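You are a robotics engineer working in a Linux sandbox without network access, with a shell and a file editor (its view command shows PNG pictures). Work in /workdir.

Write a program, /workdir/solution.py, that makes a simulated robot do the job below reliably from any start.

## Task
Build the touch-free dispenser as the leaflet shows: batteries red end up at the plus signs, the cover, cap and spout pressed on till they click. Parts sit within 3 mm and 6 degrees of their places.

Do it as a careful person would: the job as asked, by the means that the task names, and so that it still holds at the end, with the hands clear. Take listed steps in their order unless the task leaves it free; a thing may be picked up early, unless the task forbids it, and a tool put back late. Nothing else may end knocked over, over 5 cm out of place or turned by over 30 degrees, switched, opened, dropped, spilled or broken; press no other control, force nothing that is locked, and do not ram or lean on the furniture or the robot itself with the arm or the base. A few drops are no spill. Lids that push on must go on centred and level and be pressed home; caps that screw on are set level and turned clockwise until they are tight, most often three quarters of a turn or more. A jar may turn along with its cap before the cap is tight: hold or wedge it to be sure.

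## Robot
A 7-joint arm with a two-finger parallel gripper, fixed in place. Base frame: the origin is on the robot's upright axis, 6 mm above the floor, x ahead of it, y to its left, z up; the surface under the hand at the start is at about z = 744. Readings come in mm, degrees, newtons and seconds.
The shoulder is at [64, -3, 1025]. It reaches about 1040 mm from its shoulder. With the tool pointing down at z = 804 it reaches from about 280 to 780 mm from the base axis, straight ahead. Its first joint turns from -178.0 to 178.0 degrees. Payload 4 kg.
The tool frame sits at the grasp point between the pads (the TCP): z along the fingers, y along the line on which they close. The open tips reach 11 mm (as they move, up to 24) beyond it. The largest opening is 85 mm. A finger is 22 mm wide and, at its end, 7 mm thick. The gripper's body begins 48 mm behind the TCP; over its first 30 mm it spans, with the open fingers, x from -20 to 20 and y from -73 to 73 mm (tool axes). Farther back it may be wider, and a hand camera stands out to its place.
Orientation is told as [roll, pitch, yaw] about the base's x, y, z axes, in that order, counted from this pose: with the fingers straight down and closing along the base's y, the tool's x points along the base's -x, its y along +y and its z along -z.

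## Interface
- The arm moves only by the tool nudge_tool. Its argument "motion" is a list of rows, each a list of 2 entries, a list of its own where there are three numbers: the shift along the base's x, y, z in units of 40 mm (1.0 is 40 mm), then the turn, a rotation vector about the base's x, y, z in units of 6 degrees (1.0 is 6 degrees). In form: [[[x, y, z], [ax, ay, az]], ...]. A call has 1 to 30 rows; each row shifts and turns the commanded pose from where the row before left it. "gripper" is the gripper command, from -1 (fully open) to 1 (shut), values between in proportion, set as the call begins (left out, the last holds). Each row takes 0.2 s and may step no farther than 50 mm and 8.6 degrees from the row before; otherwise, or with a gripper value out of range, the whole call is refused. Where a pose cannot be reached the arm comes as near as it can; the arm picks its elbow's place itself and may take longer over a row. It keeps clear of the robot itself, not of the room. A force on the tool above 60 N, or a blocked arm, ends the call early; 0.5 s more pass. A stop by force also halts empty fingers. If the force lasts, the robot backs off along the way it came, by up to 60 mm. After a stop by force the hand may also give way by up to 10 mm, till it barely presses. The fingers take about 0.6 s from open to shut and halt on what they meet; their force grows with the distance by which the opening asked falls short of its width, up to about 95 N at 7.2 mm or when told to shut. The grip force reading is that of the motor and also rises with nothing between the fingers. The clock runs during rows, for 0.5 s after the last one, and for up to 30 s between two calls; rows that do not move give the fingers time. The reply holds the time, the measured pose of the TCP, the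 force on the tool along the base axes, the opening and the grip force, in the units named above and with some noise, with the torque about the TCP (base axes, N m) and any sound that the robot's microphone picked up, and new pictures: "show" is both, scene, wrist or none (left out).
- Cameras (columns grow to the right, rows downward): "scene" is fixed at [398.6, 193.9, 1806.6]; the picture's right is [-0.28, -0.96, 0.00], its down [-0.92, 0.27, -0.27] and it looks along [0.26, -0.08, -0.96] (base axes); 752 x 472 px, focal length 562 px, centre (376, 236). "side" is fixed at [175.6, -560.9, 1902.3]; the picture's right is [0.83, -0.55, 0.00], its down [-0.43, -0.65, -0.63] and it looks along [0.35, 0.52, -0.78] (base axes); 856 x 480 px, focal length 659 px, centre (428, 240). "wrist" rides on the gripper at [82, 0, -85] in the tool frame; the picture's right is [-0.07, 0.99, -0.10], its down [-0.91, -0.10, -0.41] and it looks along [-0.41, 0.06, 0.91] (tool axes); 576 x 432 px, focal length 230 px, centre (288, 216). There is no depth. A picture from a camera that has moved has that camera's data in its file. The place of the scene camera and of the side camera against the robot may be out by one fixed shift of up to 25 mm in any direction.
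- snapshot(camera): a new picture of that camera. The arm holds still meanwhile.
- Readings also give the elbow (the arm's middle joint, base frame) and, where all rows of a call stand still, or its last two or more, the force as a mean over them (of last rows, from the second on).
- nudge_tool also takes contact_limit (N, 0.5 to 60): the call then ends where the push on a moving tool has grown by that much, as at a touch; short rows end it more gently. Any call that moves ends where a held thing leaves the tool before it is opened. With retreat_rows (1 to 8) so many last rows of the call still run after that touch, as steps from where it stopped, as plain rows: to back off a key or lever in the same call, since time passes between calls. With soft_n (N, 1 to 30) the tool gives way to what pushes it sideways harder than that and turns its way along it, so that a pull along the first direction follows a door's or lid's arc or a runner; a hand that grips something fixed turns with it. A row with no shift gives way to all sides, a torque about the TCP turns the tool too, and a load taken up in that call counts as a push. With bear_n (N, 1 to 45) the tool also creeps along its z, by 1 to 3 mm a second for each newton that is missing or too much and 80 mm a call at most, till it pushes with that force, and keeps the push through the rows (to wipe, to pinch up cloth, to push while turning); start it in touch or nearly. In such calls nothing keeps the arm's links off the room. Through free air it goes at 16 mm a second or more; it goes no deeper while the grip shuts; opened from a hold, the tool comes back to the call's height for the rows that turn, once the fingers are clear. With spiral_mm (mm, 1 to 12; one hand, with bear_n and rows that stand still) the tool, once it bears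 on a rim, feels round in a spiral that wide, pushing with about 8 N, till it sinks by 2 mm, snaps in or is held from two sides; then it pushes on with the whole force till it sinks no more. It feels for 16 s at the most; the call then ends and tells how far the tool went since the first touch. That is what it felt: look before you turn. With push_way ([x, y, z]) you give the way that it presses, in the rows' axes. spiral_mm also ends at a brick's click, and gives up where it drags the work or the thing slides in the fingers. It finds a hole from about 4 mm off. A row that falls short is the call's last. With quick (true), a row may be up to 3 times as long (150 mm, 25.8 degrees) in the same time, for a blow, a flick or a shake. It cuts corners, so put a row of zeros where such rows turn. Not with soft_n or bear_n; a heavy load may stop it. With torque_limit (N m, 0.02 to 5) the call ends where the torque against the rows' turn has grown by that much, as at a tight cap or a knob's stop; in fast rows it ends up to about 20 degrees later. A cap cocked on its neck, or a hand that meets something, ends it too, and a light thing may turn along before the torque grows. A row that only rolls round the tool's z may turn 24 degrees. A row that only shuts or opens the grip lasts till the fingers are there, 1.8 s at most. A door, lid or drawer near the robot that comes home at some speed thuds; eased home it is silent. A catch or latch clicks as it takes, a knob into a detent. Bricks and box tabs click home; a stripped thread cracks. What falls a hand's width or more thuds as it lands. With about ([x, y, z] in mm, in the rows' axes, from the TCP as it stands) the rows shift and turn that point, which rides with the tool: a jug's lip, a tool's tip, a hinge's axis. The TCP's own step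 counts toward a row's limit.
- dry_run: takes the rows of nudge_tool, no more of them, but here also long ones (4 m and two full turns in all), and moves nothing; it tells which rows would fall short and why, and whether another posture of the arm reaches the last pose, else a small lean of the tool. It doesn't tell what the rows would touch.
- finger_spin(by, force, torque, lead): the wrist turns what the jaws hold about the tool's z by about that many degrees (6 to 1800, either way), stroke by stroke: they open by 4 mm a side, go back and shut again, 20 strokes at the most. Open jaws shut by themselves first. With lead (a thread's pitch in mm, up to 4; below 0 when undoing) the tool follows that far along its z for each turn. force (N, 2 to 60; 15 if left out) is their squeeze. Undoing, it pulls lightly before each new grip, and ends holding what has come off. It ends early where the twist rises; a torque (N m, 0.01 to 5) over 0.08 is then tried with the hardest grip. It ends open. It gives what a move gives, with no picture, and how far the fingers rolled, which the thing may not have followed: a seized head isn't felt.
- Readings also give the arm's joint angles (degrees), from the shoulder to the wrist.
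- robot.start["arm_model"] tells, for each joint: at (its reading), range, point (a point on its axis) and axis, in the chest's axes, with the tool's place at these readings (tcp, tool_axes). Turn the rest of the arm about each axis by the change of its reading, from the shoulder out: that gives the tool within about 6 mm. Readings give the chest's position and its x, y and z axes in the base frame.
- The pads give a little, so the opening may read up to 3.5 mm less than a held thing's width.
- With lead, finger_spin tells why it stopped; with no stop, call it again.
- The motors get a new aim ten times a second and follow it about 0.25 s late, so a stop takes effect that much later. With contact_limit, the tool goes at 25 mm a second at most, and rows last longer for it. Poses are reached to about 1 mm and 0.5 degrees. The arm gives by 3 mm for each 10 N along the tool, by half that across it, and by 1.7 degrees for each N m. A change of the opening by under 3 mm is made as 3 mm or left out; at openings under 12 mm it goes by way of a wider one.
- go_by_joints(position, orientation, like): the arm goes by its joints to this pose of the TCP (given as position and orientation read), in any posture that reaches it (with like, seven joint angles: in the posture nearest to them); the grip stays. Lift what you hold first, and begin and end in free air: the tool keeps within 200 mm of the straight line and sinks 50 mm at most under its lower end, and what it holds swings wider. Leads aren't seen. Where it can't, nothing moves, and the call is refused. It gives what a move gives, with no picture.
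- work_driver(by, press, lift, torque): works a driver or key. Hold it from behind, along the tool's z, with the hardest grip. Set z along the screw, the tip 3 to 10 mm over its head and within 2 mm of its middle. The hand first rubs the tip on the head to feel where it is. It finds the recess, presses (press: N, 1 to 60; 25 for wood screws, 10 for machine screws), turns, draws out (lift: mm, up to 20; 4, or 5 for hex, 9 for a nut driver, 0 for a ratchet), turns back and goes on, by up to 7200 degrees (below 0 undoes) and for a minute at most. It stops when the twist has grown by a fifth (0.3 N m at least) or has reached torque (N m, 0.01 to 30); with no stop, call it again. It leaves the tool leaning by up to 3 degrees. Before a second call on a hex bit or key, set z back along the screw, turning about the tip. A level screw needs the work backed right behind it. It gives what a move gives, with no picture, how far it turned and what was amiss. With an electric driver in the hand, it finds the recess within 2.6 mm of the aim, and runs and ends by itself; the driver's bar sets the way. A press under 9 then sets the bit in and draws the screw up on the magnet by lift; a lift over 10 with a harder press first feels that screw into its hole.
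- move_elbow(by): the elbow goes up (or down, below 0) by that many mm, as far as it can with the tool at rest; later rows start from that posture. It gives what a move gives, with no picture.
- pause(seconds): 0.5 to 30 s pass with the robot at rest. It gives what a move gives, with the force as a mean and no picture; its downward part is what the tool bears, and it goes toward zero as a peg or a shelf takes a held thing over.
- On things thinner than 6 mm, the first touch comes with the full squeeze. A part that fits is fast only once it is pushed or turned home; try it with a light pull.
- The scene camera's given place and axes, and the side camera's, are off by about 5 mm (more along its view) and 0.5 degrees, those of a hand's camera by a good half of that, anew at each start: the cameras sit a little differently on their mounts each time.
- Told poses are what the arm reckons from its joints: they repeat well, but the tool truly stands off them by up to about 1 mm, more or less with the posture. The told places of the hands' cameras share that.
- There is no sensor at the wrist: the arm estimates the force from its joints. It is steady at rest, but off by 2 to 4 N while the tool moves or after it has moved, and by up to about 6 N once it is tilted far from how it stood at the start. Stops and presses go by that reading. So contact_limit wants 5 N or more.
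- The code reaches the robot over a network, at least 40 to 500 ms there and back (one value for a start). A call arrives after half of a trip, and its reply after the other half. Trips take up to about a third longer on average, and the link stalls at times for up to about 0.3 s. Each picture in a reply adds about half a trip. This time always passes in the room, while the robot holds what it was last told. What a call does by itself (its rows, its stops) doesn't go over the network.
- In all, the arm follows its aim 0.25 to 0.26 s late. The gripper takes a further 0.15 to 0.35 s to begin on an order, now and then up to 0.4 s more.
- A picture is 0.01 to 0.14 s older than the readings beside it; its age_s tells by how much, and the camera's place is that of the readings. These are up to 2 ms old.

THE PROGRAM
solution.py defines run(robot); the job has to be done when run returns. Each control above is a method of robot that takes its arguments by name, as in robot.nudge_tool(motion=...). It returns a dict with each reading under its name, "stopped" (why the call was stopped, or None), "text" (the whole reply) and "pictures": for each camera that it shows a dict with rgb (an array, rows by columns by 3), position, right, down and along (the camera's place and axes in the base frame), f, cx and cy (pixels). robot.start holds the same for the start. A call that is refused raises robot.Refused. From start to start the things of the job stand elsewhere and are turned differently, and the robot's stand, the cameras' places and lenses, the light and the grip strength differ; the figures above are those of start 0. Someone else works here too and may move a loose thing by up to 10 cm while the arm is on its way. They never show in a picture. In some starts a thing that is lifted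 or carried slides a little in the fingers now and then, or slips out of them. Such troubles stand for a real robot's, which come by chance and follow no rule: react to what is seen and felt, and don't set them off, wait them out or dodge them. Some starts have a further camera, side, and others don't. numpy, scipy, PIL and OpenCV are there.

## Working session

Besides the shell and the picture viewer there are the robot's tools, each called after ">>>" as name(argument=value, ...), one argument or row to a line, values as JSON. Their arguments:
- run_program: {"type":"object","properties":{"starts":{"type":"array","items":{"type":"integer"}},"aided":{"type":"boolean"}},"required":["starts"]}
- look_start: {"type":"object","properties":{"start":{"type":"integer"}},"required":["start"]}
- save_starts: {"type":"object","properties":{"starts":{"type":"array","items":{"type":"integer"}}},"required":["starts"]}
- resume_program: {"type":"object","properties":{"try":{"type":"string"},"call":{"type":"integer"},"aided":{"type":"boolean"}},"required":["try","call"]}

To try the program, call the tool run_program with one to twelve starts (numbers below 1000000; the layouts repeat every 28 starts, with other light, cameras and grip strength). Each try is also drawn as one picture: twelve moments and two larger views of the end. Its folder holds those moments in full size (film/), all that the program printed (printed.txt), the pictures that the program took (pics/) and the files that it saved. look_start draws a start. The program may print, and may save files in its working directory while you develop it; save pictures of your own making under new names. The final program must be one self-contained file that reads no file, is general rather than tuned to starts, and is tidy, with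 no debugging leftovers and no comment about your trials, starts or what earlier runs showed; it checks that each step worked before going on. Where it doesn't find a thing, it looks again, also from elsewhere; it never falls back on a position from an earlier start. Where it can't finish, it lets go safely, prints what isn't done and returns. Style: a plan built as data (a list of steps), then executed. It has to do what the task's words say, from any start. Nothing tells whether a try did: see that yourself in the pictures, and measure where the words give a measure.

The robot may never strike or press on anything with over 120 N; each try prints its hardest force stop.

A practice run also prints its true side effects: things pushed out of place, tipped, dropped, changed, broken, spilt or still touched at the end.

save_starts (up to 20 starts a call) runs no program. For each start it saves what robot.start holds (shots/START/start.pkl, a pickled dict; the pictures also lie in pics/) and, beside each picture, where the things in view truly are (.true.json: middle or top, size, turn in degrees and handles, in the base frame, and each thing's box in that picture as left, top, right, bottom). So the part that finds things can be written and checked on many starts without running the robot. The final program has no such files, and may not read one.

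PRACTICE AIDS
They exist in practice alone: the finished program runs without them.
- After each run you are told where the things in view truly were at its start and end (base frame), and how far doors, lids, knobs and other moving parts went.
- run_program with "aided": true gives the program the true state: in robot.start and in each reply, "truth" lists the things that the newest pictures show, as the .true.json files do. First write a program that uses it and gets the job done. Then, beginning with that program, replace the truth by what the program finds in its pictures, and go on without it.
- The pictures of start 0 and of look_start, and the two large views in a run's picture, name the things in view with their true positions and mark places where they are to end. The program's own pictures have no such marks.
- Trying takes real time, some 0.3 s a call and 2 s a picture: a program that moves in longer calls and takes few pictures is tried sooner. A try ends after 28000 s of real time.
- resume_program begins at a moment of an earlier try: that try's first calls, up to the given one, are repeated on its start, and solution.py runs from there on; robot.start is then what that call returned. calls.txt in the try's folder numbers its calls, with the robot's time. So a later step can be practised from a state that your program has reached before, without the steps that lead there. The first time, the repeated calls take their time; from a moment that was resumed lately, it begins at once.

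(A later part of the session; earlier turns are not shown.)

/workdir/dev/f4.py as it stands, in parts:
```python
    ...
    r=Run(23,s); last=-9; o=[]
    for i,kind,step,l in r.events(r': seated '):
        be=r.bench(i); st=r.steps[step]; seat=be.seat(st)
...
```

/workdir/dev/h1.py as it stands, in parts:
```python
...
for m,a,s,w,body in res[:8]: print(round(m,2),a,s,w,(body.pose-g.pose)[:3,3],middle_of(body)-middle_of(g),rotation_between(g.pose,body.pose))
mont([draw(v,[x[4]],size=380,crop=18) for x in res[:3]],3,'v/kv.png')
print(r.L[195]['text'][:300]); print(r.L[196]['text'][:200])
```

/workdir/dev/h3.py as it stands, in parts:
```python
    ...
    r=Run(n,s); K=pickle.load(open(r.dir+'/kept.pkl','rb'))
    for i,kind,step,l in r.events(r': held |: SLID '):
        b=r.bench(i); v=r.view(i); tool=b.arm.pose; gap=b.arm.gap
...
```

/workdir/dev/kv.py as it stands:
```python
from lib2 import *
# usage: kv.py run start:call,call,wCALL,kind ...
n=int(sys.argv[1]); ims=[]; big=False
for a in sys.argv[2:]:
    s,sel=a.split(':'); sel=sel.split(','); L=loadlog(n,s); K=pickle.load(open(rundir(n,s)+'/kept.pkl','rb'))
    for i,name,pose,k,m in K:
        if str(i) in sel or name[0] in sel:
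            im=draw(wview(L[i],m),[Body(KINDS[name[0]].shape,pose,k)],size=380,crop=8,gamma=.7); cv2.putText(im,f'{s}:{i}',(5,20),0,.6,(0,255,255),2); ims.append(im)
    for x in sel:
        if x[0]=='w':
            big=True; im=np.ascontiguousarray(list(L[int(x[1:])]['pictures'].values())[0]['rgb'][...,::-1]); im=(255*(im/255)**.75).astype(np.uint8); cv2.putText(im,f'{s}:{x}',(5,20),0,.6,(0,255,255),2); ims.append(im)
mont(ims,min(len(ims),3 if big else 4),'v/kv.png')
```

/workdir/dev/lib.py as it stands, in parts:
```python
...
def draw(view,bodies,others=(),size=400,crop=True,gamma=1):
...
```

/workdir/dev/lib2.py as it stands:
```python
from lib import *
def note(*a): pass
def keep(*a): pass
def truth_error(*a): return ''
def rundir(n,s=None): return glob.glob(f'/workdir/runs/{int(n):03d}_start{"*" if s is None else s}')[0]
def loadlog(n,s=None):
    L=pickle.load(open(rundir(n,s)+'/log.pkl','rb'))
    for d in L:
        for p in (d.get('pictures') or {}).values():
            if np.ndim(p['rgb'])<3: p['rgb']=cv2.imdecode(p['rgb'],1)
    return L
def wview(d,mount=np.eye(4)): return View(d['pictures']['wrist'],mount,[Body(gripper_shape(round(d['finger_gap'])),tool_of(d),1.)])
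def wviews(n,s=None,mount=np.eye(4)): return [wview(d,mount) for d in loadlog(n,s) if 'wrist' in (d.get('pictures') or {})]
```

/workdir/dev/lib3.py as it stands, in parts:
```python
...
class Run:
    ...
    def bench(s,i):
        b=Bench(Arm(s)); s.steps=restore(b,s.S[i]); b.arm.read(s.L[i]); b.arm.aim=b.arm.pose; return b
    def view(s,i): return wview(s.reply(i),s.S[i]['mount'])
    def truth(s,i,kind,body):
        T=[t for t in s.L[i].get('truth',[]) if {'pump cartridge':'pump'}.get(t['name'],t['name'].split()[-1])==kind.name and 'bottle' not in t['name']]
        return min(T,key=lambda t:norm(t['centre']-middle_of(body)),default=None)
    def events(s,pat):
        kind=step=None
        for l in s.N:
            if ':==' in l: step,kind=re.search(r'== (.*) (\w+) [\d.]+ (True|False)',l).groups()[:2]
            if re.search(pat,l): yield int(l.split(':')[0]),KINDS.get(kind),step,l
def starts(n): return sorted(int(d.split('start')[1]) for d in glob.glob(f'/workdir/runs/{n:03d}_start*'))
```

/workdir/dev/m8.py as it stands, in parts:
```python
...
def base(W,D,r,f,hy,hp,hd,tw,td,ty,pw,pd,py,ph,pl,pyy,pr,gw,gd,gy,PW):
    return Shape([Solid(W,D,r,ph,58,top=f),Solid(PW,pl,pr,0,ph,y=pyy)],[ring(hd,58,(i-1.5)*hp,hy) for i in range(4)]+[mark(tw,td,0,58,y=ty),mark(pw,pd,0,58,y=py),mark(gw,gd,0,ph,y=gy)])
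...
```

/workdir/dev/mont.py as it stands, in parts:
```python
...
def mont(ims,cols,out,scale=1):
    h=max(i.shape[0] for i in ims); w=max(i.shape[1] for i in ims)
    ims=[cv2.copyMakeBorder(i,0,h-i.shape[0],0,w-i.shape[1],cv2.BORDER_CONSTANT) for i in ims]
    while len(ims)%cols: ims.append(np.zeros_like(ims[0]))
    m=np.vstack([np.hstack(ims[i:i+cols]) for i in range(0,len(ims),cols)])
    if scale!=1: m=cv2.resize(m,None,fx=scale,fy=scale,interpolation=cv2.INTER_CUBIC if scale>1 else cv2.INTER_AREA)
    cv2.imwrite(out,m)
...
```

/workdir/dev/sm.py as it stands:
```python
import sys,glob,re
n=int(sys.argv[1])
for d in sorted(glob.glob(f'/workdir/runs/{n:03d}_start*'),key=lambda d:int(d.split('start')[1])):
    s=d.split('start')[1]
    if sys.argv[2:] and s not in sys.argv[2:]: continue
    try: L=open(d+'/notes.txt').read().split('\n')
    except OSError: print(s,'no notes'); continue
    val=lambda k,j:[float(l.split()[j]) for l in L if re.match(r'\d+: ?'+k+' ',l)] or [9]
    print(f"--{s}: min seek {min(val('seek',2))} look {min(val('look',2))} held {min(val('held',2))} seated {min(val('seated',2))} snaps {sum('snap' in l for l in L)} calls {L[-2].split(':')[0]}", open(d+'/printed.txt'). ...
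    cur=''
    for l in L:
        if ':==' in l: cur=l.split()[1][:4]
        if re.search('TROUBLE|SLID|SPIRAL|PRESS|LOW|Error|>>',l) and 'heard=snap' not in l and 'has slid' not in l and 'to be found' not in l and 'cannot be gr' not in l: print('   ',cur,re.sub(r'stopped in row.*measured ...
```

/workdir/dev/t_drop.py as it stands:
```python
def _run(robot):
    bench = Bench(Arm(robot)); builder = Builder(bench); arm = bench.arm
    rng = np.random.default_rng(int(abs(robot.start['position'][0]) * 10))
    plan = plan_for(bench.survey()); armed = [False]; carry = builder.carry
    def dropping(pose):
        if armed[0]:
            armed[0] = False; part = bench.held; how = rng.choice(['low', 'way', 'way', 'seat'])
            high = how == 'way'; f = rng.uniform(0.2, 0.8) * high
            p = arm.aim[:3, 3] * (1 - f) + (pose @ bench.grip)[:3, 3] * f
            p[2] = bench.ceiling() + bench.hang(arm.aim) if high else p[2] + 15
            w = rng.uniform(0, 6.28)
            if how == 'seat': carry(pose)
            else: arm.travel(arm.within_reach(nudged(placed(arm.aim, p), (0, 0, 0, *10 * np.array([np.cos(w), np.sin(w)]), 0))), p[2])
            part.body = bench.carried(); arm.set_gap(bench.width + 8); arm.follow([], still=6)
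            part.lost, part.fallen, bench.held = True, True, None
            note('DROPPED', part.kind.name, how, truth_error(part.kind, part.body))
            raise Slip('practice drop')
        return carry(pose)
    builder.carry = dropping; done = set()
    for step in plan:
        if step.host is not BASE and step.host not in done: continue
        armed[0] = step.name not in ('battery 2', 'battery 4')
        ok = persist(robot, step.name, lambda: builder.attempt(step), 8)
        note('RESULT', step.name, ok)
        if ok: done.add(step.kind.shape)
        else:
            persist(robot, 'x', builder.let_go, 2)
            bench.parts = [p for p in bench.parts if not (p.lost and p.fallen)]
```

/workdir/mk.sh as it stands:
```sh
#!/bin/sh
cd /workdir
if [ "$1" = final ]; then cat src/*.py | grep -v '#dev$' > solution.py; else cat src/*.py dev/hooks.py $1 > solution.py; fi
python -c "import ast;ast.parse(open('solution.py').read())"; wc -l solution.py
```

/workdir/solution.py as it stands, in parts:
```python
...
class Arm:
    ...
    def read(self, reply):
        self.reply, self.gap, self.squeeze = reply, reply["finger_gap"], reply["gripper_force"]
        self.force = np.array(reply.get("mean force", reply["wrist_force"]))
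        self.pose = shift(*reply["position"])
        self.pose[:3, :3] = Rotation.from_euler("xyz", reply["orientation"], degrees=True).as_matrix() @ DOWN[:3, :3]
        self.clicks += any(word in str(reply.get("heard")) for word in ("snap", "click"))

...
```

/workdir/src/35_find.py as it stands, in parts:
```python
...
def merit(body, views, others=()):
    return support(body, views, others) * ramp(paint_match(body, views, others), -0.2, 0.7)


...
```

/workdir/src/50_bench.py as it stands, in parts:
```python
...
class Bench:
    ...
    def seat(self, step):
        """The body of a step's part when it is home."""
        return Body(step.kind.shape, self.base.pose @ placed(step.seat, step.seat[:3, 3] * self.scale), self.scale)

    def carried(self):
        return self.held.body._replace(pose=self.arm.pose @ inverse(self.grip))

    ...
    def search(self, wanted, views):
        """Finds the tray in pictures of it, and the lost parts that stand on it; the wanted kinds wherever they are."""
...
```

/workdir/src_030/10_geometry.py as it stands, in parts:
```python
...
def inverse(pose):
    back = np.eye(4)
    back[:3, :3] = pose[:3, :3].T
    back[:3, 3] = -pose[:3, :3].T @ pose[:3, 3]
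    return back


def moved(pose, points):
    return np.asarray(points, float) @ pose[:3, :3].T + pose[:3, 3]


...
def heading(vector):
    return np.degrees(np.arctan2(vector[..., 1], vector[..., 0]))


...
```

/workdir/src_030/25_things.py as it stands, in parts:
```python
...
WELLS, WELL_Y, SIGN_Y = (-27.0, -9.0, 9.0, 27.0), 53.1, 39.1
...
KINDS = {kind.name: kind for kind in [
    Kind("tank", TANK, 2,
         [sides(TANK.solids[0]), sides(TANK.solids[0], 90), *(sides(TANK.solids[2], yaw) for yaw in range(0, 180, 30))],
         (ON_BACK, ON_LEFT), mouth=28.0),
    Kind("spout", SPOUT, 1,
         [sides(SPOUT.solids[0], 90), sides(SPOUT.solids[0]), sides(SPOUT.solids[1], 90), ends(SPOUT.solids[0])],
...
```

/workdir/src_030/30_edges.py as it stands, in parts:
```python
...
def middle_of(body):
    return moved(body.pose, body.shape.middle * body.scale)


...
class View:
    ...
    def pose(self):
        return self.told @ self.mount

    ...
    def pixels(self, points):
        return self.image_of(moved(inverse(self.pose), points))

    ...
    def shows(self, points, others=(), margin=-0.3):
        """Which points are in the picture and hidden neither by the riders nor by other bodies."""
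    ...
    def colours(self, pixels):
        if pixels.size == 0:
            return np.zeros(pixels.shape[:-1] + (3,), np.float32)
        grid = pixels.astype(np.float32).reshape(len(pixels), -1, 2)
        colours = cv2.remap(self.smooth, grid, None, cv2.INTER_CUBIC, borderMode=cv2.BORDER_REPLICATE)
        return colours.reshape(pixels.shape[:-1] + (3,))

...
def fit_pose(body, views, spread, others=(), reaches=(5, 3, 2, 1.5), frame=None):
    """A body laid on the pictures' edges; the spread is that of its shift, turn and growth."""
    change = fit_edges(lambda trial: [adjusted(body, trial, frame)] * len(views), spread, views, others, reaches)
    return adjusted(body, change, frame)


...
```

```bash
cd /workdir && export OMP_NUM_THREADS=1 PYTHONPATH=$PYTHONPATH:dev; python dev/sm.py 32 | grep -- '^--' | cut -c1-80; grep -h signs runs/032_*/notes.txt runs/031_*/notes.txt | cut -d: -f2 | tr '\n' ' '; echo; awk '/== grille/{f=1} /== tank/{f=0} f' runs/032_start132/notes.txt | grep -v align | cut -c1-130
cat > dev/pol.py <<'E'
from lib3 import *
n=int(sys.argv[1]); ims=[]
for s in starts(n):
    r=Run(n,s); i=[e[0] for e in r.events(': seated ') if e[2]=='battery 4'][-1]; j=[e[0] for e in r.events(': held |: SLID ') if e[2]=='cover' and e[1].name=='cover'][-2]
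    best=[]
    for k in (i,j):
        b=r.bench(k); v=r.view(k); pts=moved(b.base.pose,np.array([(x,y,66) for x in WELLS for y in(39,53)])*b.scale)
        best.append((v.shows(pts,[b.carried()] if b.held else []).sum(),k))
    k=max(best)[1]; b=r.bench(k); v=r.view(k)
    g=np.dstack(list(np.meshgrid(np.linspace(-48,48,300),np.linspace(75,22,165)))+[np.full((165,300),63.)])
    im=np.ascontiguousarray(v.colours(v.pixels(moved(b.base.pose,g*b.scale))).clip(0,255).astype(np.uint8)[...,::-1]); cv2.putText(im,str(s),(3,160),0,.5,(0,255,255),2); ims.append(im)
mont(ims,4,'v/kv.png')
E
python dev/pol.py 32
```

```text
--118: min seek 0.88 look 0.79 held 0.58 seated 0.75 snaps 3 calls 309 The dispe
--124: min seek 0.84 look 0.72 held 0.73 seated 0.43 snaps 3 calls 323 The dispe
--125: min seek 0.72 look 0.8 held 0.64 seated 0.41 snaps 3 calls 331 The dispen
--126: min seek 0.81 look 0.7 held 0.78 seated 0.6 snaps 3 calls 308 The dispens
--127: min seek 0.67 look 0.74 held 0.66 seated 0.66 snaps 3 calls 315 The dispe
--128: min seek 0.83 look 0.79 held 0.65 seated 0.72 snaps 3 calls 271 The dispe
--129: min seek 0.54 look 0.67 held 0.6 seated 0.26 snaps 3 calls 343 The dispen
--130: min seek 0.77 look 0.81 held 0.59 seated 0.46 snaps 3 calls 324 The dispe
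--131: min seek 0.66 look 0.86 held 0.61 seated 0.81 snaps 3 calls 363 The dispe
--132: min seek 0.8 look 0.8 held 0.75 seated 0.18 snaps 3 calls 420 The dispens
--133: min seek 0.43 look 0.58 held 0.6 seated 0.59 snaps 3 calls 330 The dispen
--134: min seek 0.5 look 0.13 held 0.6 seated 0.65 snaps 3 calls 330 The dispens
signs [0.64 0.00 0.63 0.00] signs [0.72 0.00 0.70 0.00] signs [0.74 0.00 0.74 0.00] signs [0.71 0.00 0.71 0.00] signs [0.75 0.00 0.73 0.00] signs [0.71 0.00 0.73 0.00] signs [0.66 0.00 0.66 0.00] signs [0.64 0.00 0.64 0.00] signs [0.71 0.00 0.72 0.00] signs [0.73 0.00 0.75 0.00] signs [0.79 0.00 0.77 0.00] signs [0.68 0.00 0.67 0.00] signs [0.69 0.00 0.67 0.00] signs [0.72 0.00 0.71 0.00] signs [0.65 0.00 0.65 0.00] signs [0.72 0.00 0.69 0.00] signs [0.65 0.00 0.64 0.00] signs [0.68 0.00 0.65 0.00] signs [0.64 0.00 0.64 0.00] signs [0.67 0.00 0.69 0.00] signs [0.63 0.00 0.62 0.00] signs [0.62 0.00 0.63 0.00] signs [0.72 0.00 0.74 0.00] signs [0.66 0.00 0.69 0.00] 
185:== grille grille 6.06 False lean 18.48 w 51.19 t 406.40
188: look 0.99 [0.34 -0.12 -0.01]  
191: look 0.98 [-0.21 0.17 -0.13]  
192: down [-0.31 0.62 -0.16] False
193: grip -0.09 48.20 [1.30 0.94 1.36]
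194: lift [0.70 -0.70 -1.60]
196: held 0.92 [-0.03 0.30 0.03] [-0.06 -0.12 -0.25]  51.10
198: held 0.92 [0.40 -0.07 0.16] [0.08 -0.07 -0.04]  51.10
202:== grille grille 2.93 True lean 0.12 w 55.13 t 441.90
205: look 0.96 [0.19 -0.26 0.02]  
208: look 0.98 [-0.08 -0.01 -0.05]  
209: down [0.04 -0.19 -0.76] False
210: grip 0.17 46.40 [0.80 0.42 1.89]
211: lift [0.20 1.60 -1.40]
212:   >> heard=thud
215: seated 0.25 [0.21 0.24 -0.29] [0.09 0.00 -0.17]  False
222: seated 0.18 [-0.27 -0.14 -0.75] [0.88 -0.46 -0.20]  False
222:TROUBLE the grille is not in its place
236:seek grille 0.80 
243:seek grille 0.83 
243:EXAMINE grille [677.16 -218.40 763.15] [30] 0.96  168.58 0.91
247:spot [500.14 173.65 747.98] 98.52 109.81
251:spot [500.14 171.65 747.98] 99.32 109.90
251:== grille grille 22.21 False lean 38.59 w 55.13 t 644.30
253: look 0.96 [-0.44 -0.59 -0.02]  
256: look 0.95 [0.23 0.31 0.52]  
257: down [0.40 -0.37 0.44] False
258: grip 0.17 39.50 [0.90 -1.07 1.39]
259: grip 0.17 82.80 [0.53 -0.84 -0.48]
260: lift [-0.80 -1.10 1.30]
263: held 0.75 [0.06 1.34 0.15] [-0.21 0.00 -0.08]  55.30
265: held 0.79 [0.17 0.16 -0.08] [-0.19 0.04 -0.10]  55.30
273:spot [474.14 5.65 747.98] 99.64 104.38
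273:== grille grille 13.55 False lean 41.70 w 55.13 t 708.80
276: look 0.80 [0.40 -0.18 0.00]  
279: look 0.93 [-0.07 0.01 0.42]  
280: down [-0.12 0.58 -0.41] False
281: grip 0.17 45.50 [1.32 1.81 0.39]
282: lift [0.50 0.30 -0.80]
285: held 0.80 [0.01 0.01 -0.17] [-0.18 0.17 0.03]  55.30
287: held 0.80 [0.04 0.07 -0.51] [0.17 -0.40 -1.96]  55.30
291:== grille grille 3.22 True lean 0.31 w 55.13 t 749.70
294: look 0.98 [0.48 -0.33 0.01]  
297: look 0.95 [0.07 0.33 -0.30]  
298: down [-0.18 -0.47 -0.25] False
299: grip 0.17 47.60 [1.08 0.59 1.20]
300: lift [0.70 1.00 -1.30]
302: held 0.91 [-0.00 0.03 -0.33] [0.24 0.05 0.48]  55.30
304: held 0.92 [-0.02 -0.00 0.06] [-0.07 -0.06 0.11]  55.30
306: in -0.35 of 7.38 True [1.80 0.80 2.50] 1
309: seated 0.94 [-0.27 0.15 -0.78] [0.51 -0.39 0.10]  True
```

View /workdir/v/kv.png

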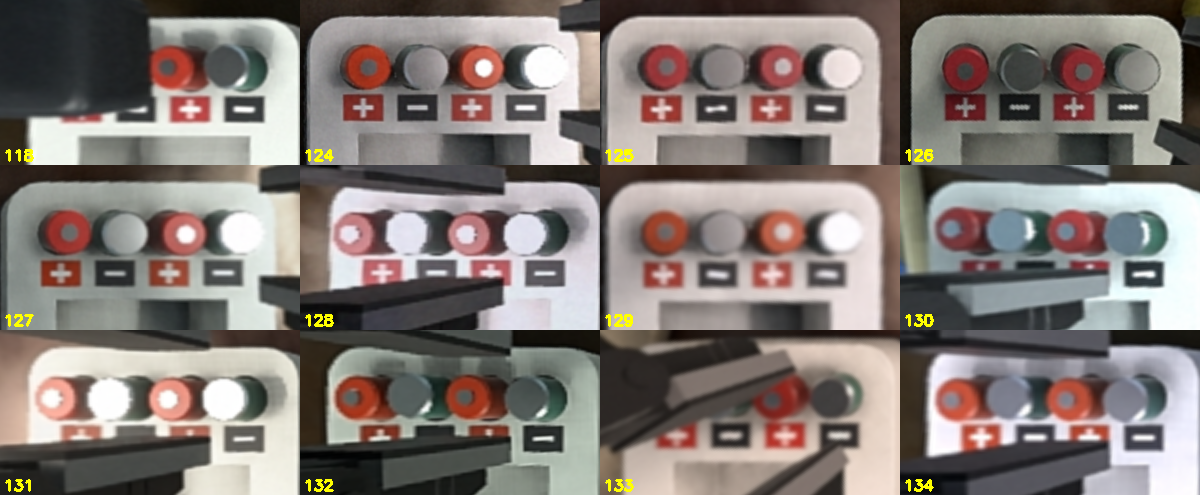

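```bash
cd /workdir && export OMP_NUM_THREADS=1 PYTHONPATH=$PYTHONPATH:dev; for d in runs/031_start117 runs/032_start129 runs/032_start133 runs/032_start134 runs/032_start131 runs/032_start127; do echo $d; grep ':seek' $d/notes.txt | awk '{printf "%s %s %s, ", substr($1,1,3),substr($2,1,3),$3}'; echo; done; python dev/sm.py 32 | grep -v -- '^--' | cut -c1-120 | head -50; ./mk.sh final; awk 'length>120{print FILENAME":"FNR": "length}' solution.py; python -m pyflakes solution.py 2>&1 | head; python - <<'E'
import ast,re,collections
s=open('/workdir/solution.py').read(); t=ast.parse(s)
names=[n.name for n in ast.walk(t) if isinstance(n,(ast.FunctionDef,ast.ClassDef))]+[x.id for n in ast.walk(t) if isinstance(n,ast.Assign) for tt in n.targets for x in ast.walk(tt) if isinstance(x,ast.Name)]
c=collections.Counter(re.findall(r'\w+',s)); print('unused',sorted({n for n in names if c[n]<2}))
for f in ast.walk(t):
    if isinstance(f,ast.FunctionDef):
        st={x.id for x in ast.walk(f) if isinstance(x,ast.Name) and isinstance(x.ctx,ast.Store)}|{a.arg for a in f.args.args}
        ld={x.id for x in ast.walk(f) if isinstance(x,ast.Name) and isinstance(x.ctx,ast.Load)}
        if st-ld-{'_','self'}: print(f.name,st-ld-{'_','self'})
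E
./mk.sh
```

```text
runs/031_start117
19: tan 0.96, 19: spo 0.89, 19: pum 0.92, 19: cap 0.96, 19: str 0.97, 19: gri 0.99, 19: cov 0.92, 19: bat 0.96, 19: bat 0.94, 19: bat 0.74, 19: bat 0.59, 19: bat 0.59, 25: bat 0.78, 31: bat 0.81, 
runs/032_start129
19: tan 0.83, 19: spo 0.82, 19: pum 0.90, 19: cap 0.92, 19: str 0.88, 19: gri 0.88, 19: cov 0.82, 19: bat 0.91, 19: bat 0.83, 19: bat 0.54, 19: bat 0.54, 19: bat 0.54, 19: bat 0.54, 25: bat 0.73, 32: bat 0.85, 39: bat 0.62, 46: bat 0.76, 
runs/032_start133
19: tan 0.73, 19: spo 0.85, 19: pum 0.88, 19: cap 0.92, 19: str 0.86, 19: gri 0.83, 19: cov 0.87, 19: bat 0.86, 19: bat 0.75, 19: bat 0.74, 19: bat 0.43, 19: bat 0.43, 25: bat 0.57, 32: bat 0.76, 83: bat 0.78, 
runs/032_start134
19: tan 0.93, 19: spo 0.85, 19: pum 0.91, 19: cap 0.95, 19: str 0.94, 19: gri 0.97, 19: cov 0.91, 19: bat 0.94, 19: bat 0.92, 19: bat 0.91, 19: bat 0.50, 19: bat 0.50, 25: bat 0.79, 32: bat 0.76, 126 cov 0.80, 
runs/032_start131
19: tan 0.88, 19: spo 0.86, 19: pum 0.96, 19: cap 0.97, 19: str 0.95, 19: gri 0.98, 19: cov 0.88, 19: bat 0.95, 19: bat 0.90, 19: bat 0.86, 19: bat 0.66, 19: bat 0.66, 25: bat 0.76, 32: bat 0.73, 
runs/032_start127
19: tan 0.87, 19: spo 0.85, 19: pum 0.90, 19: cap 0.97, 19: str 0.94, 19: gri 0.98, 19: cov 0.82, 19: bat 0.96, 19: bat 0.94, 19: bat 0.92, 19: bat 0.67, 
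    pump 162: PRESS -0.71 [-0.17 0.96 0.41] [-0.00 -0.00 -0.00]
    tank 212: SLID 0.65 [-0.54 0.09 -1.44] [0.42 0.50 -0.13]  58.10
    cap 260: SLID 0.79 [0.17 -0.04 2.89] [0.02 0.09 0.02]  43.70
    pump 158: SPIRAL 32.04 None [-0.29 -2.40 7.15] [-1.26 -1.07]
    pump 178: PRESS 29.65 [0.43 -1.02 29.61] [0.00 0.00 0.00]
    pump 190: PRESS 31.62 [-0.09 0.37 31.77] [0.00 0.00 0.00]
    spou 317: SLID 0.51 [0.04 0.04 -4.42] [0.08 0.07 0.71]  21.10
    spou 326: SPIRAL -4.55 S [-0.71 -0.34 6.66] [-4.09 0.32]
    cove 118: SLID 0.75 [-0.26 0.10 -1.55] [0.04 -0.05 -0.33]  24.40
    pump 173: PRESS -0.07 [-0.08 -0.50 -0.05] [0.00 0.00 0.00]
    batt 86: SPIRAL 0.41 S [-1.47 1.02 4.21] [0.05 1.46]
    pump 172: PRESS 0.23 [0.74 0.04 0.10] [-0.00 0.00 0.00]
    pump 148: PRESS -0.51 [0.36 0.55 0.09] [-0.00 0.00 0.00]
    batt 95: SLID 0.53 [0.66 2.08 0.04] [0.06 -0.03 0.01]  13.60
    batt 100: SPIRAL -0.26 None [-0.92 -0.35 5.67] [2.18 -0.84]
    pump 205: PRESS 0.69 [0.02 -0.36 0.33] [0.00 0.00 0.00]
    pump 162: SPIRAL 27.78 S [-2.39 -2.40 6.84] [0.37 -0.08]
    pump 185: PRESS 24.08 [-0.42 0.86 24.12] [-0.00 -0.00 -0.00]
    pump 177: PRESS 0.15 [-0.07 0.10 -0.04] [0.00 -0.00 -0.00]
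    tank 252: SLID 0.67 [0.14 0.05 -2.60] [0.12 -0.26 0.42]  46.40
    tank 259: SPIRAL -0.22 S [0.93 -0.53 4.77] [0.09 0.33]
    cap 295: SLID 0.83 [0.10 -0.37 5.49] [0.24 -0.26 0.03]  38.40
    cap 318: PRESS 0.23 [0.25 -0.57 0.70] [0.00 -0.00 -0.00]
    pump 167: PRESS 0.07 [-0.69 -0.89 0.83] [0.00 -0.00 -0.00]
    gril 212:   >> heard=thud
    gril 222:TROUBLE the grille is not in its place
    batt 76:LOW battery 0.32 
    batt 76:TROUBLE something near the battery is not where it was
    pump 194: PRESS -0.69 [0.21 -0.14 -0.15] [0.00 0.00 0.00]
    spou 319: SPIRAL -1.08 None [-1.92 -0.74 7.77] [-0.10 -1.66]
    cove 118:TROUBLE the cover is not where it was
    pump 193: PRESS -0.69 [0.54 0.25 -0.32] [-0.00 0.00 0.00]
1786 solution.py
solution.py:792: 121
solution.py:918: 125
solution.py:927: 125
solution.py:1292: 123
solution.py:1651: 121
python3.13: No module named pyflakes
unused ['run']
1867 solution.py
```

```bash
cd /workdir && export OMP_NUM_THREADS=1 PYTHONPATH=$PYTHONPATH:dev; sh(){ awk -F: -v a=$2 -v b=$3 '$1>=a && $1<=b' runs/032_start$1/notes.txt | grep -vE 'align|push|look' | cut -c1-120; echo; }; sh 127 305 330 ; sh 126 305 330; sh 125 308 330; sh 129 88 102; sh 131 288 320
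```

```text
305: in 0.46 of 13.59 True [-0.80 1.50 1.40] 2
310:   >> heard=snap
314: seated 0.90 [0.31 -0.12 -0.63] [-0.18 0.12 -0.08]  True
315:cpu 75.13

307: seated 0.91 [-0.08 -0.34 -0.29] [0.04 0.05 0.12]  True
308:cpu 68.13

312: down [0.38 -0.34 -0.73] False
313: grip -0.19 20.70 [0.69 -0.65 0.68]
314: grip -0.19 20.50 [0.67 -0.60 0.65]
315: lift [0.70 -0.20 -1.50]
317: SLID 0.51 [0.04 0.04 -4.42] [0.08 0.07 0.71]  21.10
319: held 0.64 [0.01 -0.00 0.21] [-0.03 0.07 0.11]  21.10
319: host 0.54 [-0.04 0.32 0.02]
325: in 8.45 of 12.58 True [0.60 -0.90 0.50] 2
326:   >> heard=snap
326: SPIRAL -4.55 stopped in row 2: it sank and bears again, or is held from two sides; the commanded pose is now the me
330: seated 0.91 [0.05 -0.08 -0.16] [0.03 0.14 0.26]  True

90: down [0.21 -0.58 -0.07] False
91: grip -0.33 48.50 [-0.01 -0.44 -0.11]
92: lift [0.20 0.20 -1.70]
95: SLID 0.53 [0.66 2.08 0.04] [0.06 -0.03 0.01]  13.60
97: held 0.81 [-0.19 -0.01 -0.14] [-0.08 0.02 0.00]  13.60
99: in 39.34 of 40.09 True [-0.50 -0.60 -0.90] 0
100: SPIRAL -0.26 None [-0.92 -0.35 5.67] [2.18 -0.84]

289: down [0.89 0.11 -1.16] False
290: grip -0.37 39.10 [1.36 0.50 -0.42]
291: grip -0.37 68.20 [1.40 0.52 -0.40]
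292: lift [1.70 0.60 -1.70]
295: SLID 0.83 [0.10 -0.37 5.49] [0.24 -0.26 0.03]  38.40
297: held 0.94 [-0.06 0.01 -0.02] [0.07 -0.11 0.00]  38.40
297: host 0.87 [0.67 -0.50 -0.03]
299: in 0.79 of 14.85 False [-0.10 2.30 5.90] 1
315: seated 0.96 [0.82 -0.30 0.71] [0.62 -1.32 -0.01]  False
318: PRESS 0.23 [0.25 -0.57 0.70] [0.00 -0.00 -0.00]
```

```bash
cd /workdir && export OMP_NUM_THREADS=1 PYTHONPATH=$PYTHONPATH:dev; cat > dev/h4.py <<'E'
from lib3 import *
ims=[]
for a in sys.argv[2:]:
    s,i=map(int,a.split(':')); r=Run(int(sys.argv[1]),s); K=pickle.load(open(r.dir+'/kept.pkl','rb'))
    b=r.bench(i); v=r.view(i); g=b.carried(); new=g._replace(pose=[k[2] for k in K if k[0]==i][0])
    g2=fit_pose(g,[v],(0.2, 0.3, 0.5, 0.3, 0.3, 0.5),(),(2.5,1.5))
    print(a,merit(g,[v]),merit(g2,[v]),merit(new,[v]),(inverse(b.arm.pose)@(new.pose-g.pose))[:3,3], r.L[i]['pictures']['wrist'].get('age_s'))
    ims+=[draw(v,[g2],size=330,crop=10,gamma=.75),draw(v,[new],size=330,crop=10,gamma=.75)]
mont(ims,4,'v/kv.png')
E
python dev/h4.py 32 125:317 129:95 131:295 131:252; awk -F: '$1>=283 && $1<=320' runs/032_start131/notes.txt | grep -E 'look|push|>>' | cut -c1-90
```

```text
125:317 0.42928973027431133 0.5096838561819536 0.6295715391748165 [ 0.03 -0.04  4.42] 0.04
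129:95 0.3629653993634331 0.4704261173848412 0.6510410681750396 [ 2.18  0.01 -0.05] 0.045
131:295 0.17799472638059421 0.2341276982895685 0.9410759207937438 [ 0.16 -0.34 -5.49] 0.034
131:252 0.6247352734399808 0.6606708337480022 0.7820499426107737 [-0.71  0.04  2.51] 0.024
285: look 0.89 [0.14 0.09 0.00]  
288: look 0.93 [0.10 -0.13 -0.06]  
300:  push [451.80 -438.10 882.00] [-1.10 3.30 10.40] 1
301:  push [451.80 -438.10 881.90] [-1.20 2.80 14.60] 1
302:  push [451.90 -438.10 881.90] [-1.50 2.20 18.60] 1
303:  push [452.00 -438.10 881.80] [-2.60 3.50 23.00] 1
304:  push [452.00 -438.10 881.80] [-2.40 2.90 27.20] 1
305:  push [452.00 -438.10 881.80] [-2.40 2.50 31.20] 1
306:  push [452.00 -438.20 881.70] [-3.50 3.40 35.60] 1
307:  push [452.10 -438.20 881.70] [-3.50 3.10 39.80] 1
308:  push [452.20 -438.10 881.70] [-3.70 2.80 43.80] 1
309:  push [452.10 -438.10 881.70] [-2.50 2.40 47.60] 1
310:  push [452.10 -438.10 881.60] [-2.70 1.90 51.70] 1
311:  push [452.20 -438.10 881.60] [-4.00 3.40 56.20] 1
319:  push [452.30 -437.70 909.00] [0.70 0.80 8.60] 1
320:  push [452.30 -437.80 908.90] [0.70 0.90 12.50] 1
```

View /workdir/v/kv.png

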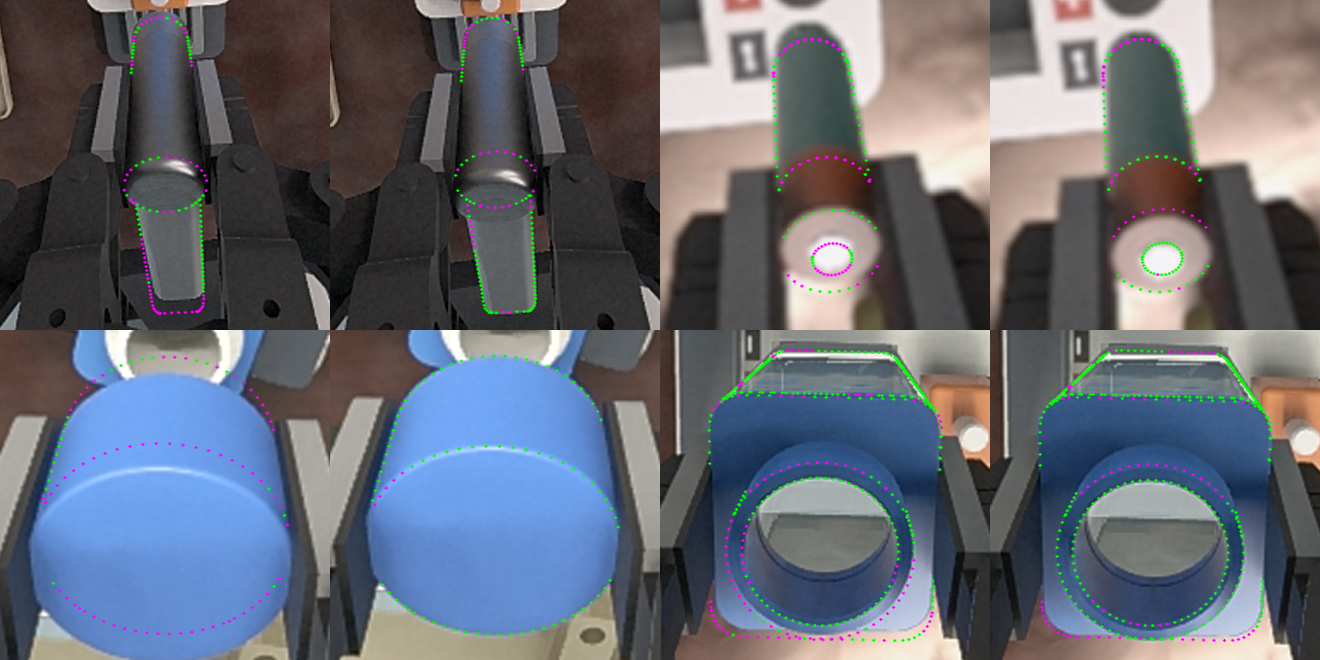

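```bash
cd /workdir && export OMP_NUM_THREADS=1 PYTHONPATH=$PYTHONPATH:dev; python - <<'E'
from lib3 import *
import collections
M=collections.defaultdict(list); weak=[]
for n in (23,31,32):
  for s in starts(n):
    d=rundir(n,s); N=open(d+'/notes.txt').read().split('\n'); kind=None; mx=collections.defaultdict(float); prev=None
    for l in N:
        if ':==' in l: kind=re.search(r'== (.*) (\w+) [\d.]+ (True|False)',l)[2]
        if ' push ' in l: mx[kind]=max(mx[kind],float(re.findall(r'\[(.*?)\]',l)[1].split()[2]))
        if ': grip ' in l: prev=l
        if ': lift ' in l and float(prev.split()[3])<28: weak.append((n,s,kind,int(prev.split(':')[0])))
    for k,v in mx.items(): M[k].append(round(v))
for k,v in M.items(): print(k,sorted(v))
for n,s,k,i in weak:
    L=pickle.load(open(rundir(n,s)+'/log.pkl','rb')); print(n,s,k,[(d['finger_gap'],d['gripper_force'],round(42.5*(1-d['call'][1]['gripper']),1) if 'gripper' in d['call'][1] else '') for d in L[i-1:i+4]])
E
```

```text
cover [7, 7, 8, 9, 9, 10, 10, 10, 10, 12, 13, 14, 15, 16, 17, 18, 18, 19, 21, 22, 23, 24, 24, 26, 26, 27, 33, 34, 36, 37, 38, 38, 42, 54]
pump [7, 8, 11, 15, 15, 18, 20, 28, 35, 50, 52, 52, 53, 53, 53, 53, 53, 53, 53, 53, 54, 54, 54, 54, 54, 54, 54, 54, 55, 56, 56, 56, 56, 56, 56]
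cap [7, 7, 8, 10, 10, 10, 11, 11, 12, 12, 14, 15, 16, 18, 19, 19, 19, 19, 20, 20, 23, 24, 26, 26, 27, 29, 30, 31, 31, 38, 38, 39, 39, 40, 56]
spout [7, 8, 8, 11, 12, 12, 12, 13, 13, 14, 14, 16, 17, 18, 19, 20, 20, 20, 21, 27, 27, 30, 31, 31, 35, 36, 36, 37, 37, 38]
23 3 battery [(13.2, 16.5, 8.8), (13.2, 27.7, 5.6), (13.2, 28.2, ''), (13.2, 27.9, ''), (13.2, 27.5, '')]
23 3 battery [(13.2, 16.8, 8.8), (13.2, 27.4, 5.6), (13.2, 28.0, ''), (13.2, 27.7, ''), (13.2, 27.6, '')]
23 3 battery [(13.2, 16.7, 8.8), (13.2, 27.9, 5.6), (13.2, 28.2, ''), (13.2, 27.3, ''), (13.2, 27.6, '')]
23 3 cover [(22.0, 16.1, 17.4), (22.0, 27.6, 14.2), (22.0, 27.2, ''), (22.0, 26.9, ''), (22.0, 27.1, '')]
23 3 pump [(30.5, 15.9, 25.9), (30.5, 26.7, 22.7), (30.5, 27.1, ''), (30.5, 27.4, ''), (30.5, 26.9, '')]
23 3 grille [(49.5, 18.6, 45.3), (49.5, 27.4, 42.1), (49.5, 27.3, ''), (49.5, 27.2, ''), (49.5, 27.5, '')]
23 3 grille [(53.5, 18.6, 49.2), (53.5, 27.7, 46.0), (53.5, 27.4, ''), (53.5, 27.2, ''), (53.5, 27.4, '')]
23 3 tank [(53.5, 16.9, 49.2), (53.5, 27.4, 46.0), (53.5, 27.3, ''), (53.5, 27.7, ''), (53.5, 27.0, '')]
23 3 strainer [(26.5, 16.9, 23.1), (26.5, 21.5, 19.9), (26.5, 21.3, ''), (26.5, 21.5, ''), (26.5, 22.1, '')]
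23 3 cap [(39.5, 16.7, 36.0), (39.5, 27.5, 32.8), (39.5, 27.4, ''), (39.5, 27.1, ''), (39.5, 27.1, '')]
23 3 spout [(21.2, 18.1, 16.6), (20.8, 27.5, 13.4), (20.8, 27.6, ''), (20.8, 27.6, ''), (20.8, 27.4, '')]
23 9 battery [(14.4, 23.8, 9.8), (14.4, 23.5, 6.6), (14.4, 23.5, ''), (14.4, 23.8, ''), (14.4, 23.5, '')]
23 9 battery [(14.4, 23.6, 9.8), (14.4, 24.4, 6.6), (14.4, 24.2, ''), (14.4, 24.4, ''), (14.4, 24.1, '')]
23 10 battery [(14.5, 23.3, 10.1), (14.5, 23.0, 6.9), (14.5, 23.7, ''), (14.5, 23.7, ''), (14.5, 23.6, '')]
23 18 battery [(13.7, 20.7, 9.0), (13.7, 20.8, 5.8), (13.7, 20.9, ''), (13.7, 20.8, ''), (13.7, 20.8, '')]
23 18 battery [(13.7, 20.5, 9.0), (13.7, 20.0, 5.8), (13.7, 21.1, ''), (13.7, 20.4, ''), (13.7, 20.5, '')]
23 18 battery [(13.7, 21.0, 9.0), (13.7, 20.9, 5.8), (13.7, 21.0, ''), (13.7, 20.7, ''), (13.7, 20.8, '')]
23 18 battery [(13.7, 20.7, 9.0), (13.7, 20.5, 5.8), (13.7, 20.9, ''), (13.7, 20.5, ''), (13.7, 21.2, '')]
23 18 cover [(22.4, 20.3, 17.8), (22.4, 20.4, 14.6), (22.4, 20.2, ''), (22.4, 20.1, ''), (22.4, 20.4, '')]
23 18 pump [(31.2, 19.9, 26.4), (31.2, 20.1, 23.2), (31.2, 20.3, ''), (31.2, 19.6, ''), (31.2, 20.4, '')]
23 18 grille [(55.3, 20.1, 50.1), (55.3, 20.1, 46.9), (55.3, 20.1, ''), (55.3, 19.9, ''), (55.3, 20.4, '')]
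23 18 tank [(48.8, 20.4, 44.2), (48.8, 20.2, 41.0), (48.8, 19.8, ''), (48.8, 20.4, ''), (48.8, 20.0, '')]
23 18 strainer [(27.2, 19.8, 23.6), (27.2, 20.1, 20.4), (27.2, 20.0, ''), (27.2, 19.7, ''), (27.2, 19.9, '')]
23 18 cap [(40.9, 20.1, 36.7), (40.9, 20.0, 33.5), (40.9, 19.7, ''), (40.9, 19.9, ''), (40.9, 20.4, '')]
23 18 spout [(21.7, 20.2, 16.9), (21.7, 20.3, 13.7), (21.7, 19.9, ''), (21.7, 19.6, ''), (21.7, 20.0, '')]
32 125 battery [(13.7, 6.7, 9.0), (13.7, 18.8, 5.8), (13.7, 18.8, ''), (13.7, 18.8, ''), (13.7, 18.4, '')]
32 125 battery [(13.7, 21.7, 9.0), (13.7, 21.7, 5.8), (13.3, 22.1, ''), (13.3, 21.4, ''), (13.3, 21.8, '')]
32 125 battery [(13.3, 6.3, 9.0), (13.3, 18.8, 5.8), (13.3, 19.3, ''), (13.3, 18.9, ''), (13.3, 18.9, '')]
32 125 battery [(13.3, 21.7, 9.0), (13.3, 21.7, 5.8), (13.3, 22.1, ''), (13.3, 21.3, ''), (13.3, 21.8, '')]
32 125 cover [(22.6, 21.1, 17.7), (22.6, 21.2, 14.5), (22.6, 21.4, ''), (22.6, 20.9, ''), (22.6, 21.1, '')]
32 125 pump [(30.7, 20.7, 26.2), (30.7, 20.5, 23.0), (30.7, 21.0, ''), (30.7, 21.3, ''), (30.7, 21.1, '')]
32 125 grille [(54.0, 21.2, 49.7), (54.0, 21.0, 46.5), (54.0, 20.6, ''), (54.0, 20.7, ''), (54.0, 20.6, '')]
32 125 tank [(54.4, 21.0, 49.7), (54.4, 20.6, 46.5), (54.4, 21.8, ''), (54.4, 21.2, ''), (54.4, 21.0, '')]
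32 125 strainer [(27.4, 20.9, 23.4), (27.4, 21.2, 20.2), (27.4, 20.7, ''), (27.4, 20.6, ''), (27.4, 21.0, '')]
32 125 cap [(40.7, 21.1, 36.4), (40.7, 21.1, 33.2), (40.7, 21.5, ''), (40.7, 21.0, ''), (40.7, 20.9, '')]
32 125 spout [(21.1, 20.7, 16.8), (21.1, 20.5, 13.6), (21.1, 20.3, ''), (21.1, 20.0, ''), (21.1, 21.1, '')]
32 133 battery [(14.5, 18.9, 10.2), (14.5, 18.5, 7.0), (14.5, 18.9, ''), (14.5, 19.0, ''), (14.5, 18.6, '')]
32 133 battery [(14.8, 19.1, 10.2), (14.8, 19.0, 7.0), (14.8, 19.0, ''), (14.8, 19.7, ''), (14.8, 19.5, '')]
32 133 battery [(14.8, 19.4, 10.2), (14.8, 19.1, 7.0), (14.8, 19.0, ''), (14.8, 18.9, ''), (14.8, 19.5, '')]
32 133 battery [(14.8, 18.9, 10.2), (14.8, 19.1, 7.0), (14.8, 19.5, ''), (14.8, 18.8, ''), (14.8, 19.1, '')]
32 133 cover [(24.5, 18.9, 19.7), (24.5, 23.2, 16.5), (24.5, 24.2, ''), (24.5, 23.8, ''), (24.5, 23.6, '')]
32 133 pump [(33.7, 18.9, 29.0), (33.7, 23.6, 25.8), (33.7, 23.3, ''), (33.7, 23.4, ''), (33.7, 23.4, '')]
32 133 grille [(59.2, 18.1, 54.7), (59.2, 23.8, 51.5), (59.2, 23.5, ''), (59.2, 23.6, ''), (59.2, 23.2, '')]
32 133 tank [(59.2, 18.7, 54.7), (59.2, 23.2, 51.5), (59.2, 24.3, ''), (59.2, 24.2, ''), (59.2, 23.6, '')]
32 133 strainer [(29.9, 18.4, 25.9), (29.9, 23.4, 22.7), (29.9, 23.5, ''), (29.9, 22.9, ''), (29.9, 23.4, '')]
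32 133 cap [(44.4, 18.5, 40.2), (44.4, 23.8, 37.0), (44.4, 23.8, ''), (44.4, 23.5, ''), (44.4, 24.0, '')]
32 133 spout [(23.1, 18.4, 18.7), (23.1, 23.4, 15.5), (23.1, 23.4, ''), (23.1, 23.3, ''), (23.1, 23.7, '')]
32 134 battery [(12.8, 17.7, 8.5), (12.8, 18.2, 5.3), (12.8, 18.4, ''), (12.8, 18.3, ''), (12.8, 18.5, '')]
32 134 battery [(12.8, 18.4, 8.5), (12.8, 18.3, 5.3), (12.8, 18.6, ''), (12.8, 18.5, ''), (12.8, 18.4, '')]
32 134 battery [(13.2, 18.1, 8.5), (13.2, 18.1, 5.3), (13.2, 18.2, ''), (13.2, 18.2, ''), (13.2, 18.4, '')]
```

```bash
cd /workdir && export OMP_NUM_THREADS=1 PYTHONPATH=$PYTHONPATH:dev; sh(){ awk -F: -v a=$2 -v b=$3 '$1>=a && $1<=b' runs/030_start$1/notes.txt | grep -vE 'align|push|seek|lift|grip ' | cut -c1-135; echo; }; sh 38 100 160; sh 31 672 740;  python dev/kv.py 30 38:w481,w487,w120
```

```text
103: held 0.67 [-0.15 0.13 -0.54] [0.05 0.05 -0.00] T[-0.4,-0.2,-0.2] t1 14.80
107:== battery 1 battery 5.12 True lean 0.24 w 14.52 t 366.60
110: look 0.98 [0.39 -0.36 -0.00] T[-1.1,-0.1,-0.9] t0 
113: look 0.94 [-0.16 0.19 -0.17] T[-0.9,-0.3,-0.8] t0 
114: down [0.18 0.01 -0.54] False
119: held 0.64 [-0.17 -0.40 0.50] [-0.26 0.17 0.01] T[-0.2,-0.6,-0.8] t1 14.30
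121: in 42.65 of 41.77 True [-0.50 0.30 -0.40] 0
122: SPIRAL 38.75 None [-0.44 1.64 7.27] [1.23 1.46]
123: SPIRAL 35.25 None [-0.74 2.16 7.59] [1.33 2.56]
124: SPIRAL 31.85 None [0.08 2.37 7.40] [-0.37 3.46]
125: SPIRAL 28.95 None [1.19 2.07 7.68] [0.23 4.76]
126: SPIRAL 28.75 None [1.45 2.72 7.82] [2.03 3.16]
127:TROUBLE the battery does not go in
129: held 0.09 [0.15 0.07 -0.47] [0.01 -0.01 -0.00] T[-2.5,0.4,12.9] t32 14.30
131: held 0.10 [0.08 0.12 -0.08] [0.11 -0.01 0.00] T[-1.3,-2.9,12.7] t30 14.30
131:spot [406.03 324.14 751.03] 99.32 103.34
131:== battery 1 battery 4.36 False lean 0.45 w 14.52 t 498.10
133: held 0.09 [0.06 -0.11 -0.52] [-0.04 0.02 0.00] T[-2.0,2.0,13.2] t30 14.30
138:== battery 1 battery 4.35 True lean 0.17 w 14.52 t 515.60
141: look 0.21 [-0.76 0.23 0.00] T[12.6,-8.2,-11.2] t90 
141:TROUBLE the battery is not where it was
148:LOW tank 0.17 T[22.4,-20.2,0.0] y-0 t0

672:EXAMINE strainer [294.05 -595.52 771.69] [30] 0.91 T[-0.0,-0.5,-0.7] t85 84.04 0.95
676:spot [222.12 -445.13 755.58] 100.50 111.46
680:spot [222.12 -445.13 755.58] 100.50 111.46
684:spot [222.12 -445.13 755.58] 100.50 111.46
684:== strainer strainer 40.94 False lean 5.96 w 37.91 t 2307.00
686: look 0.90 [0.22 0.16 0.00] T[-0.3,-0.6,-0.7] t85 
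689: look 0.99 [0.10 -0.14 -0.33] T[-0.4,-0.5,-0.4] t85 
690: down [0.06 0.40 -0.23] False
695: held 0.95 [-0.10 0.03 -0.16] [-0.08 -0.03 -0.12] T[0.3,-0.1,0.7] t85 37.70
711:spot [310.08 -365.14 755.58] 100.43 106.01
715:spot [310.08 -365.14 755.58] 100.18 106.01
719:spot [310.08 -365.14 755.58] 100.43 106.01
719:== strainer strainer 40.96 False lean 6.08 w 37.91 t 2439.90
721: look 0.93 [-0.06 0.18 0.01] T[0.0,-0.8,0.0] t85 
724: look 0.99 [-0.06 -0.23 -0.09] T[0.1,-0.5,0.1] t85 
725: down [-0.45 0.08 0.58] False
729: held 0.96 [-0.25 0.21 -0.49] [-0.08 -0.00 -0.01] T[0.2,-1.0,0.3] t85 37.70
Traceback (most recent call last):
  File "/workdir/dev/kv.py", line 11, in <module>
    big=True; im=np.ascontiguousarray(list(L[int(x[1:])]['pictures'].values())[0]['rgb'][...,::-1]); im=(255*(im/255)**.75).astype(np.uint8); cv2.putText(im,f'{s}:{x}',(5,20),0,.6,(0,255,255),2); ims.append(im)
                                      ~~~~~~~~~~~~~~~~~~~~~~~~~~~~~~~~~~~~~~~~^^^
IndexError: list index out of range
```

```bash
cd /workdir && export OMP_NUM_THREADS=1 PYTHONPATH=$PYTHONPATH:dev; python - <<'E'
from lib3 import *
r=Run(30,38)
for i in range(115,130):
    b=r.bench(i); d=r.L[i]
    if not b.held: continue
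    t=r.truth(i,KINDS['battery'],b.carried()); tb=[x for x in d.get('truth',[]) if x['name']=='dispenser base']
    print(i,d['position'],d['gripper_force'],d['wrist_force'],'|',t and (t['centre'],t['tilt']),'seat',middle_of(b.seat(r.steps['battery 1']))[:2],tb and (np.array(tb[0]['centre'])-middle_of(b.base),round(tb[0]['yaw']-heading(b.base.pose[:,0]),1)))
print([l for l in r.N if re.match(r'(119|12[01]):',l)])
E
python dev/kv.py 30 38:w119,w129,w131
```

```text
117 [345.2, -1.5, 844.8] 39.6 [0.0, 0.2, -2.0] | ([344.0, -2.0, 804.0], 1) seat [599.19  98.6 ] (array([-0.62,  0.03, -0.32]), np.float64(0.2))
118 [599.2, 99.1, 892.2] 40.2 [-0.4, 0.6, 0.4] | ([599.0, 98.0, 851.0], 1) seat [599.19  98.6 ] (array([-0.62,  0.03, -0.32]), np.float64(0.2))
119 [599.3, 98.9, 892.8] 40.2 [-0.4, 0.4, 0.5] | ([599.0, 98.0, 852.0], 1) seat [599.19  98.6 ] (array([-0.62,  0.03, -0.32]), np.float64(0.2))
120 [599.1, 98.2, 880.1] 39.0 [-1.1, 0.4, -0.3] | ([598.0, 97.0, 839.0], 1) seat [598.93  98.05] (array([-0.37,  0.32, -0.32]), np.float64(0.3))
121 [599.4, 98.0, 878.8] 39.8 [-0.5, 0.3, -0.4] | ([598.0, 97.0, 838.0], 3) seat [598.93  98.05] (array([-0.37,  0.32, -0.32]), np.float64(0.3))
122 [600.1, 99.9, 874.9] 39.8 [-1.8, 2.6, 8.9] | ([600.0, 98.0, 837.0], 7) seat [598.93  98.05] (array([-0.37,  0.32, -0.32]), np.float64(0.3))
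123 [600.2, 101.0, 871.4] 39.8 [0.7, 0.6, 7.8] | ([600.0, 99.0, 837.0], 10) seat [598.93  98.05] (array([-0.37,  0.32, -0.32]), np.float64(0.3))
124 [598.5, 101.9, 868.0] 39.6 [0.3, 2.2, 6.6] | ([598.0, 100.0, 837.0], 15) seat [598.93  98.05] (array([-0.37,  0.32, -0.32]), np.float64(0.3))
125 [599.1, 103.2, 865.1] 39.7 [0.1, 1.7, 6.9] | ([599.0, 101.0, 836.0], 20) seat [598.93  98.05] (array([-0.37,  0.32, -0.32]), np.float64(0.3))
126 [600.9, 101.6, 864.9] 39.7 [3.2, 5.7, 7.5] | ([601.0, 99.0, 837.0], 30) seat [598.93  98.05] (array([-0.37,  0.32, -0.32]), np.float64(0.3))
127 [596.7, 96.0, 879.6] 39.9 [-0.4, -0.1, -0.7] | ([596.0, 93.0, 852.0], 31) seat [598.93  98.05] (array([-0.37,  0.32, -0.32]), np.float64(0.3))
128 [451.2, 160.3, 997.8] 39.9 [0.8, 0.5, -1.2] | ([448.0, 162.0, 971.0], 32) seat [598.93  98.05] (array([-0.37,  0.32, -0.32]), np.float64(0.3))
129 [451.2, 160.3, 997.6] 40.0 [0.7, 0.7, -1.2] | ([448.0, 162.0, 970.0], 32) seat [598.93  98.05] (array([-0.37,  0.32, -0.32]), np.float64(0.3))
['119: held 0.64 [-0.17 -0.40 0.50] [-0.26 0.17 0.01] T[-0.2,-0.6,-0.8] t1 14.30', '120: align [-0.05 0.19] [-0.04 -0.15 -0.34]', '121: in 42.65 of 41.77 True [-0.50 0.30 -0.40] 0']
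```

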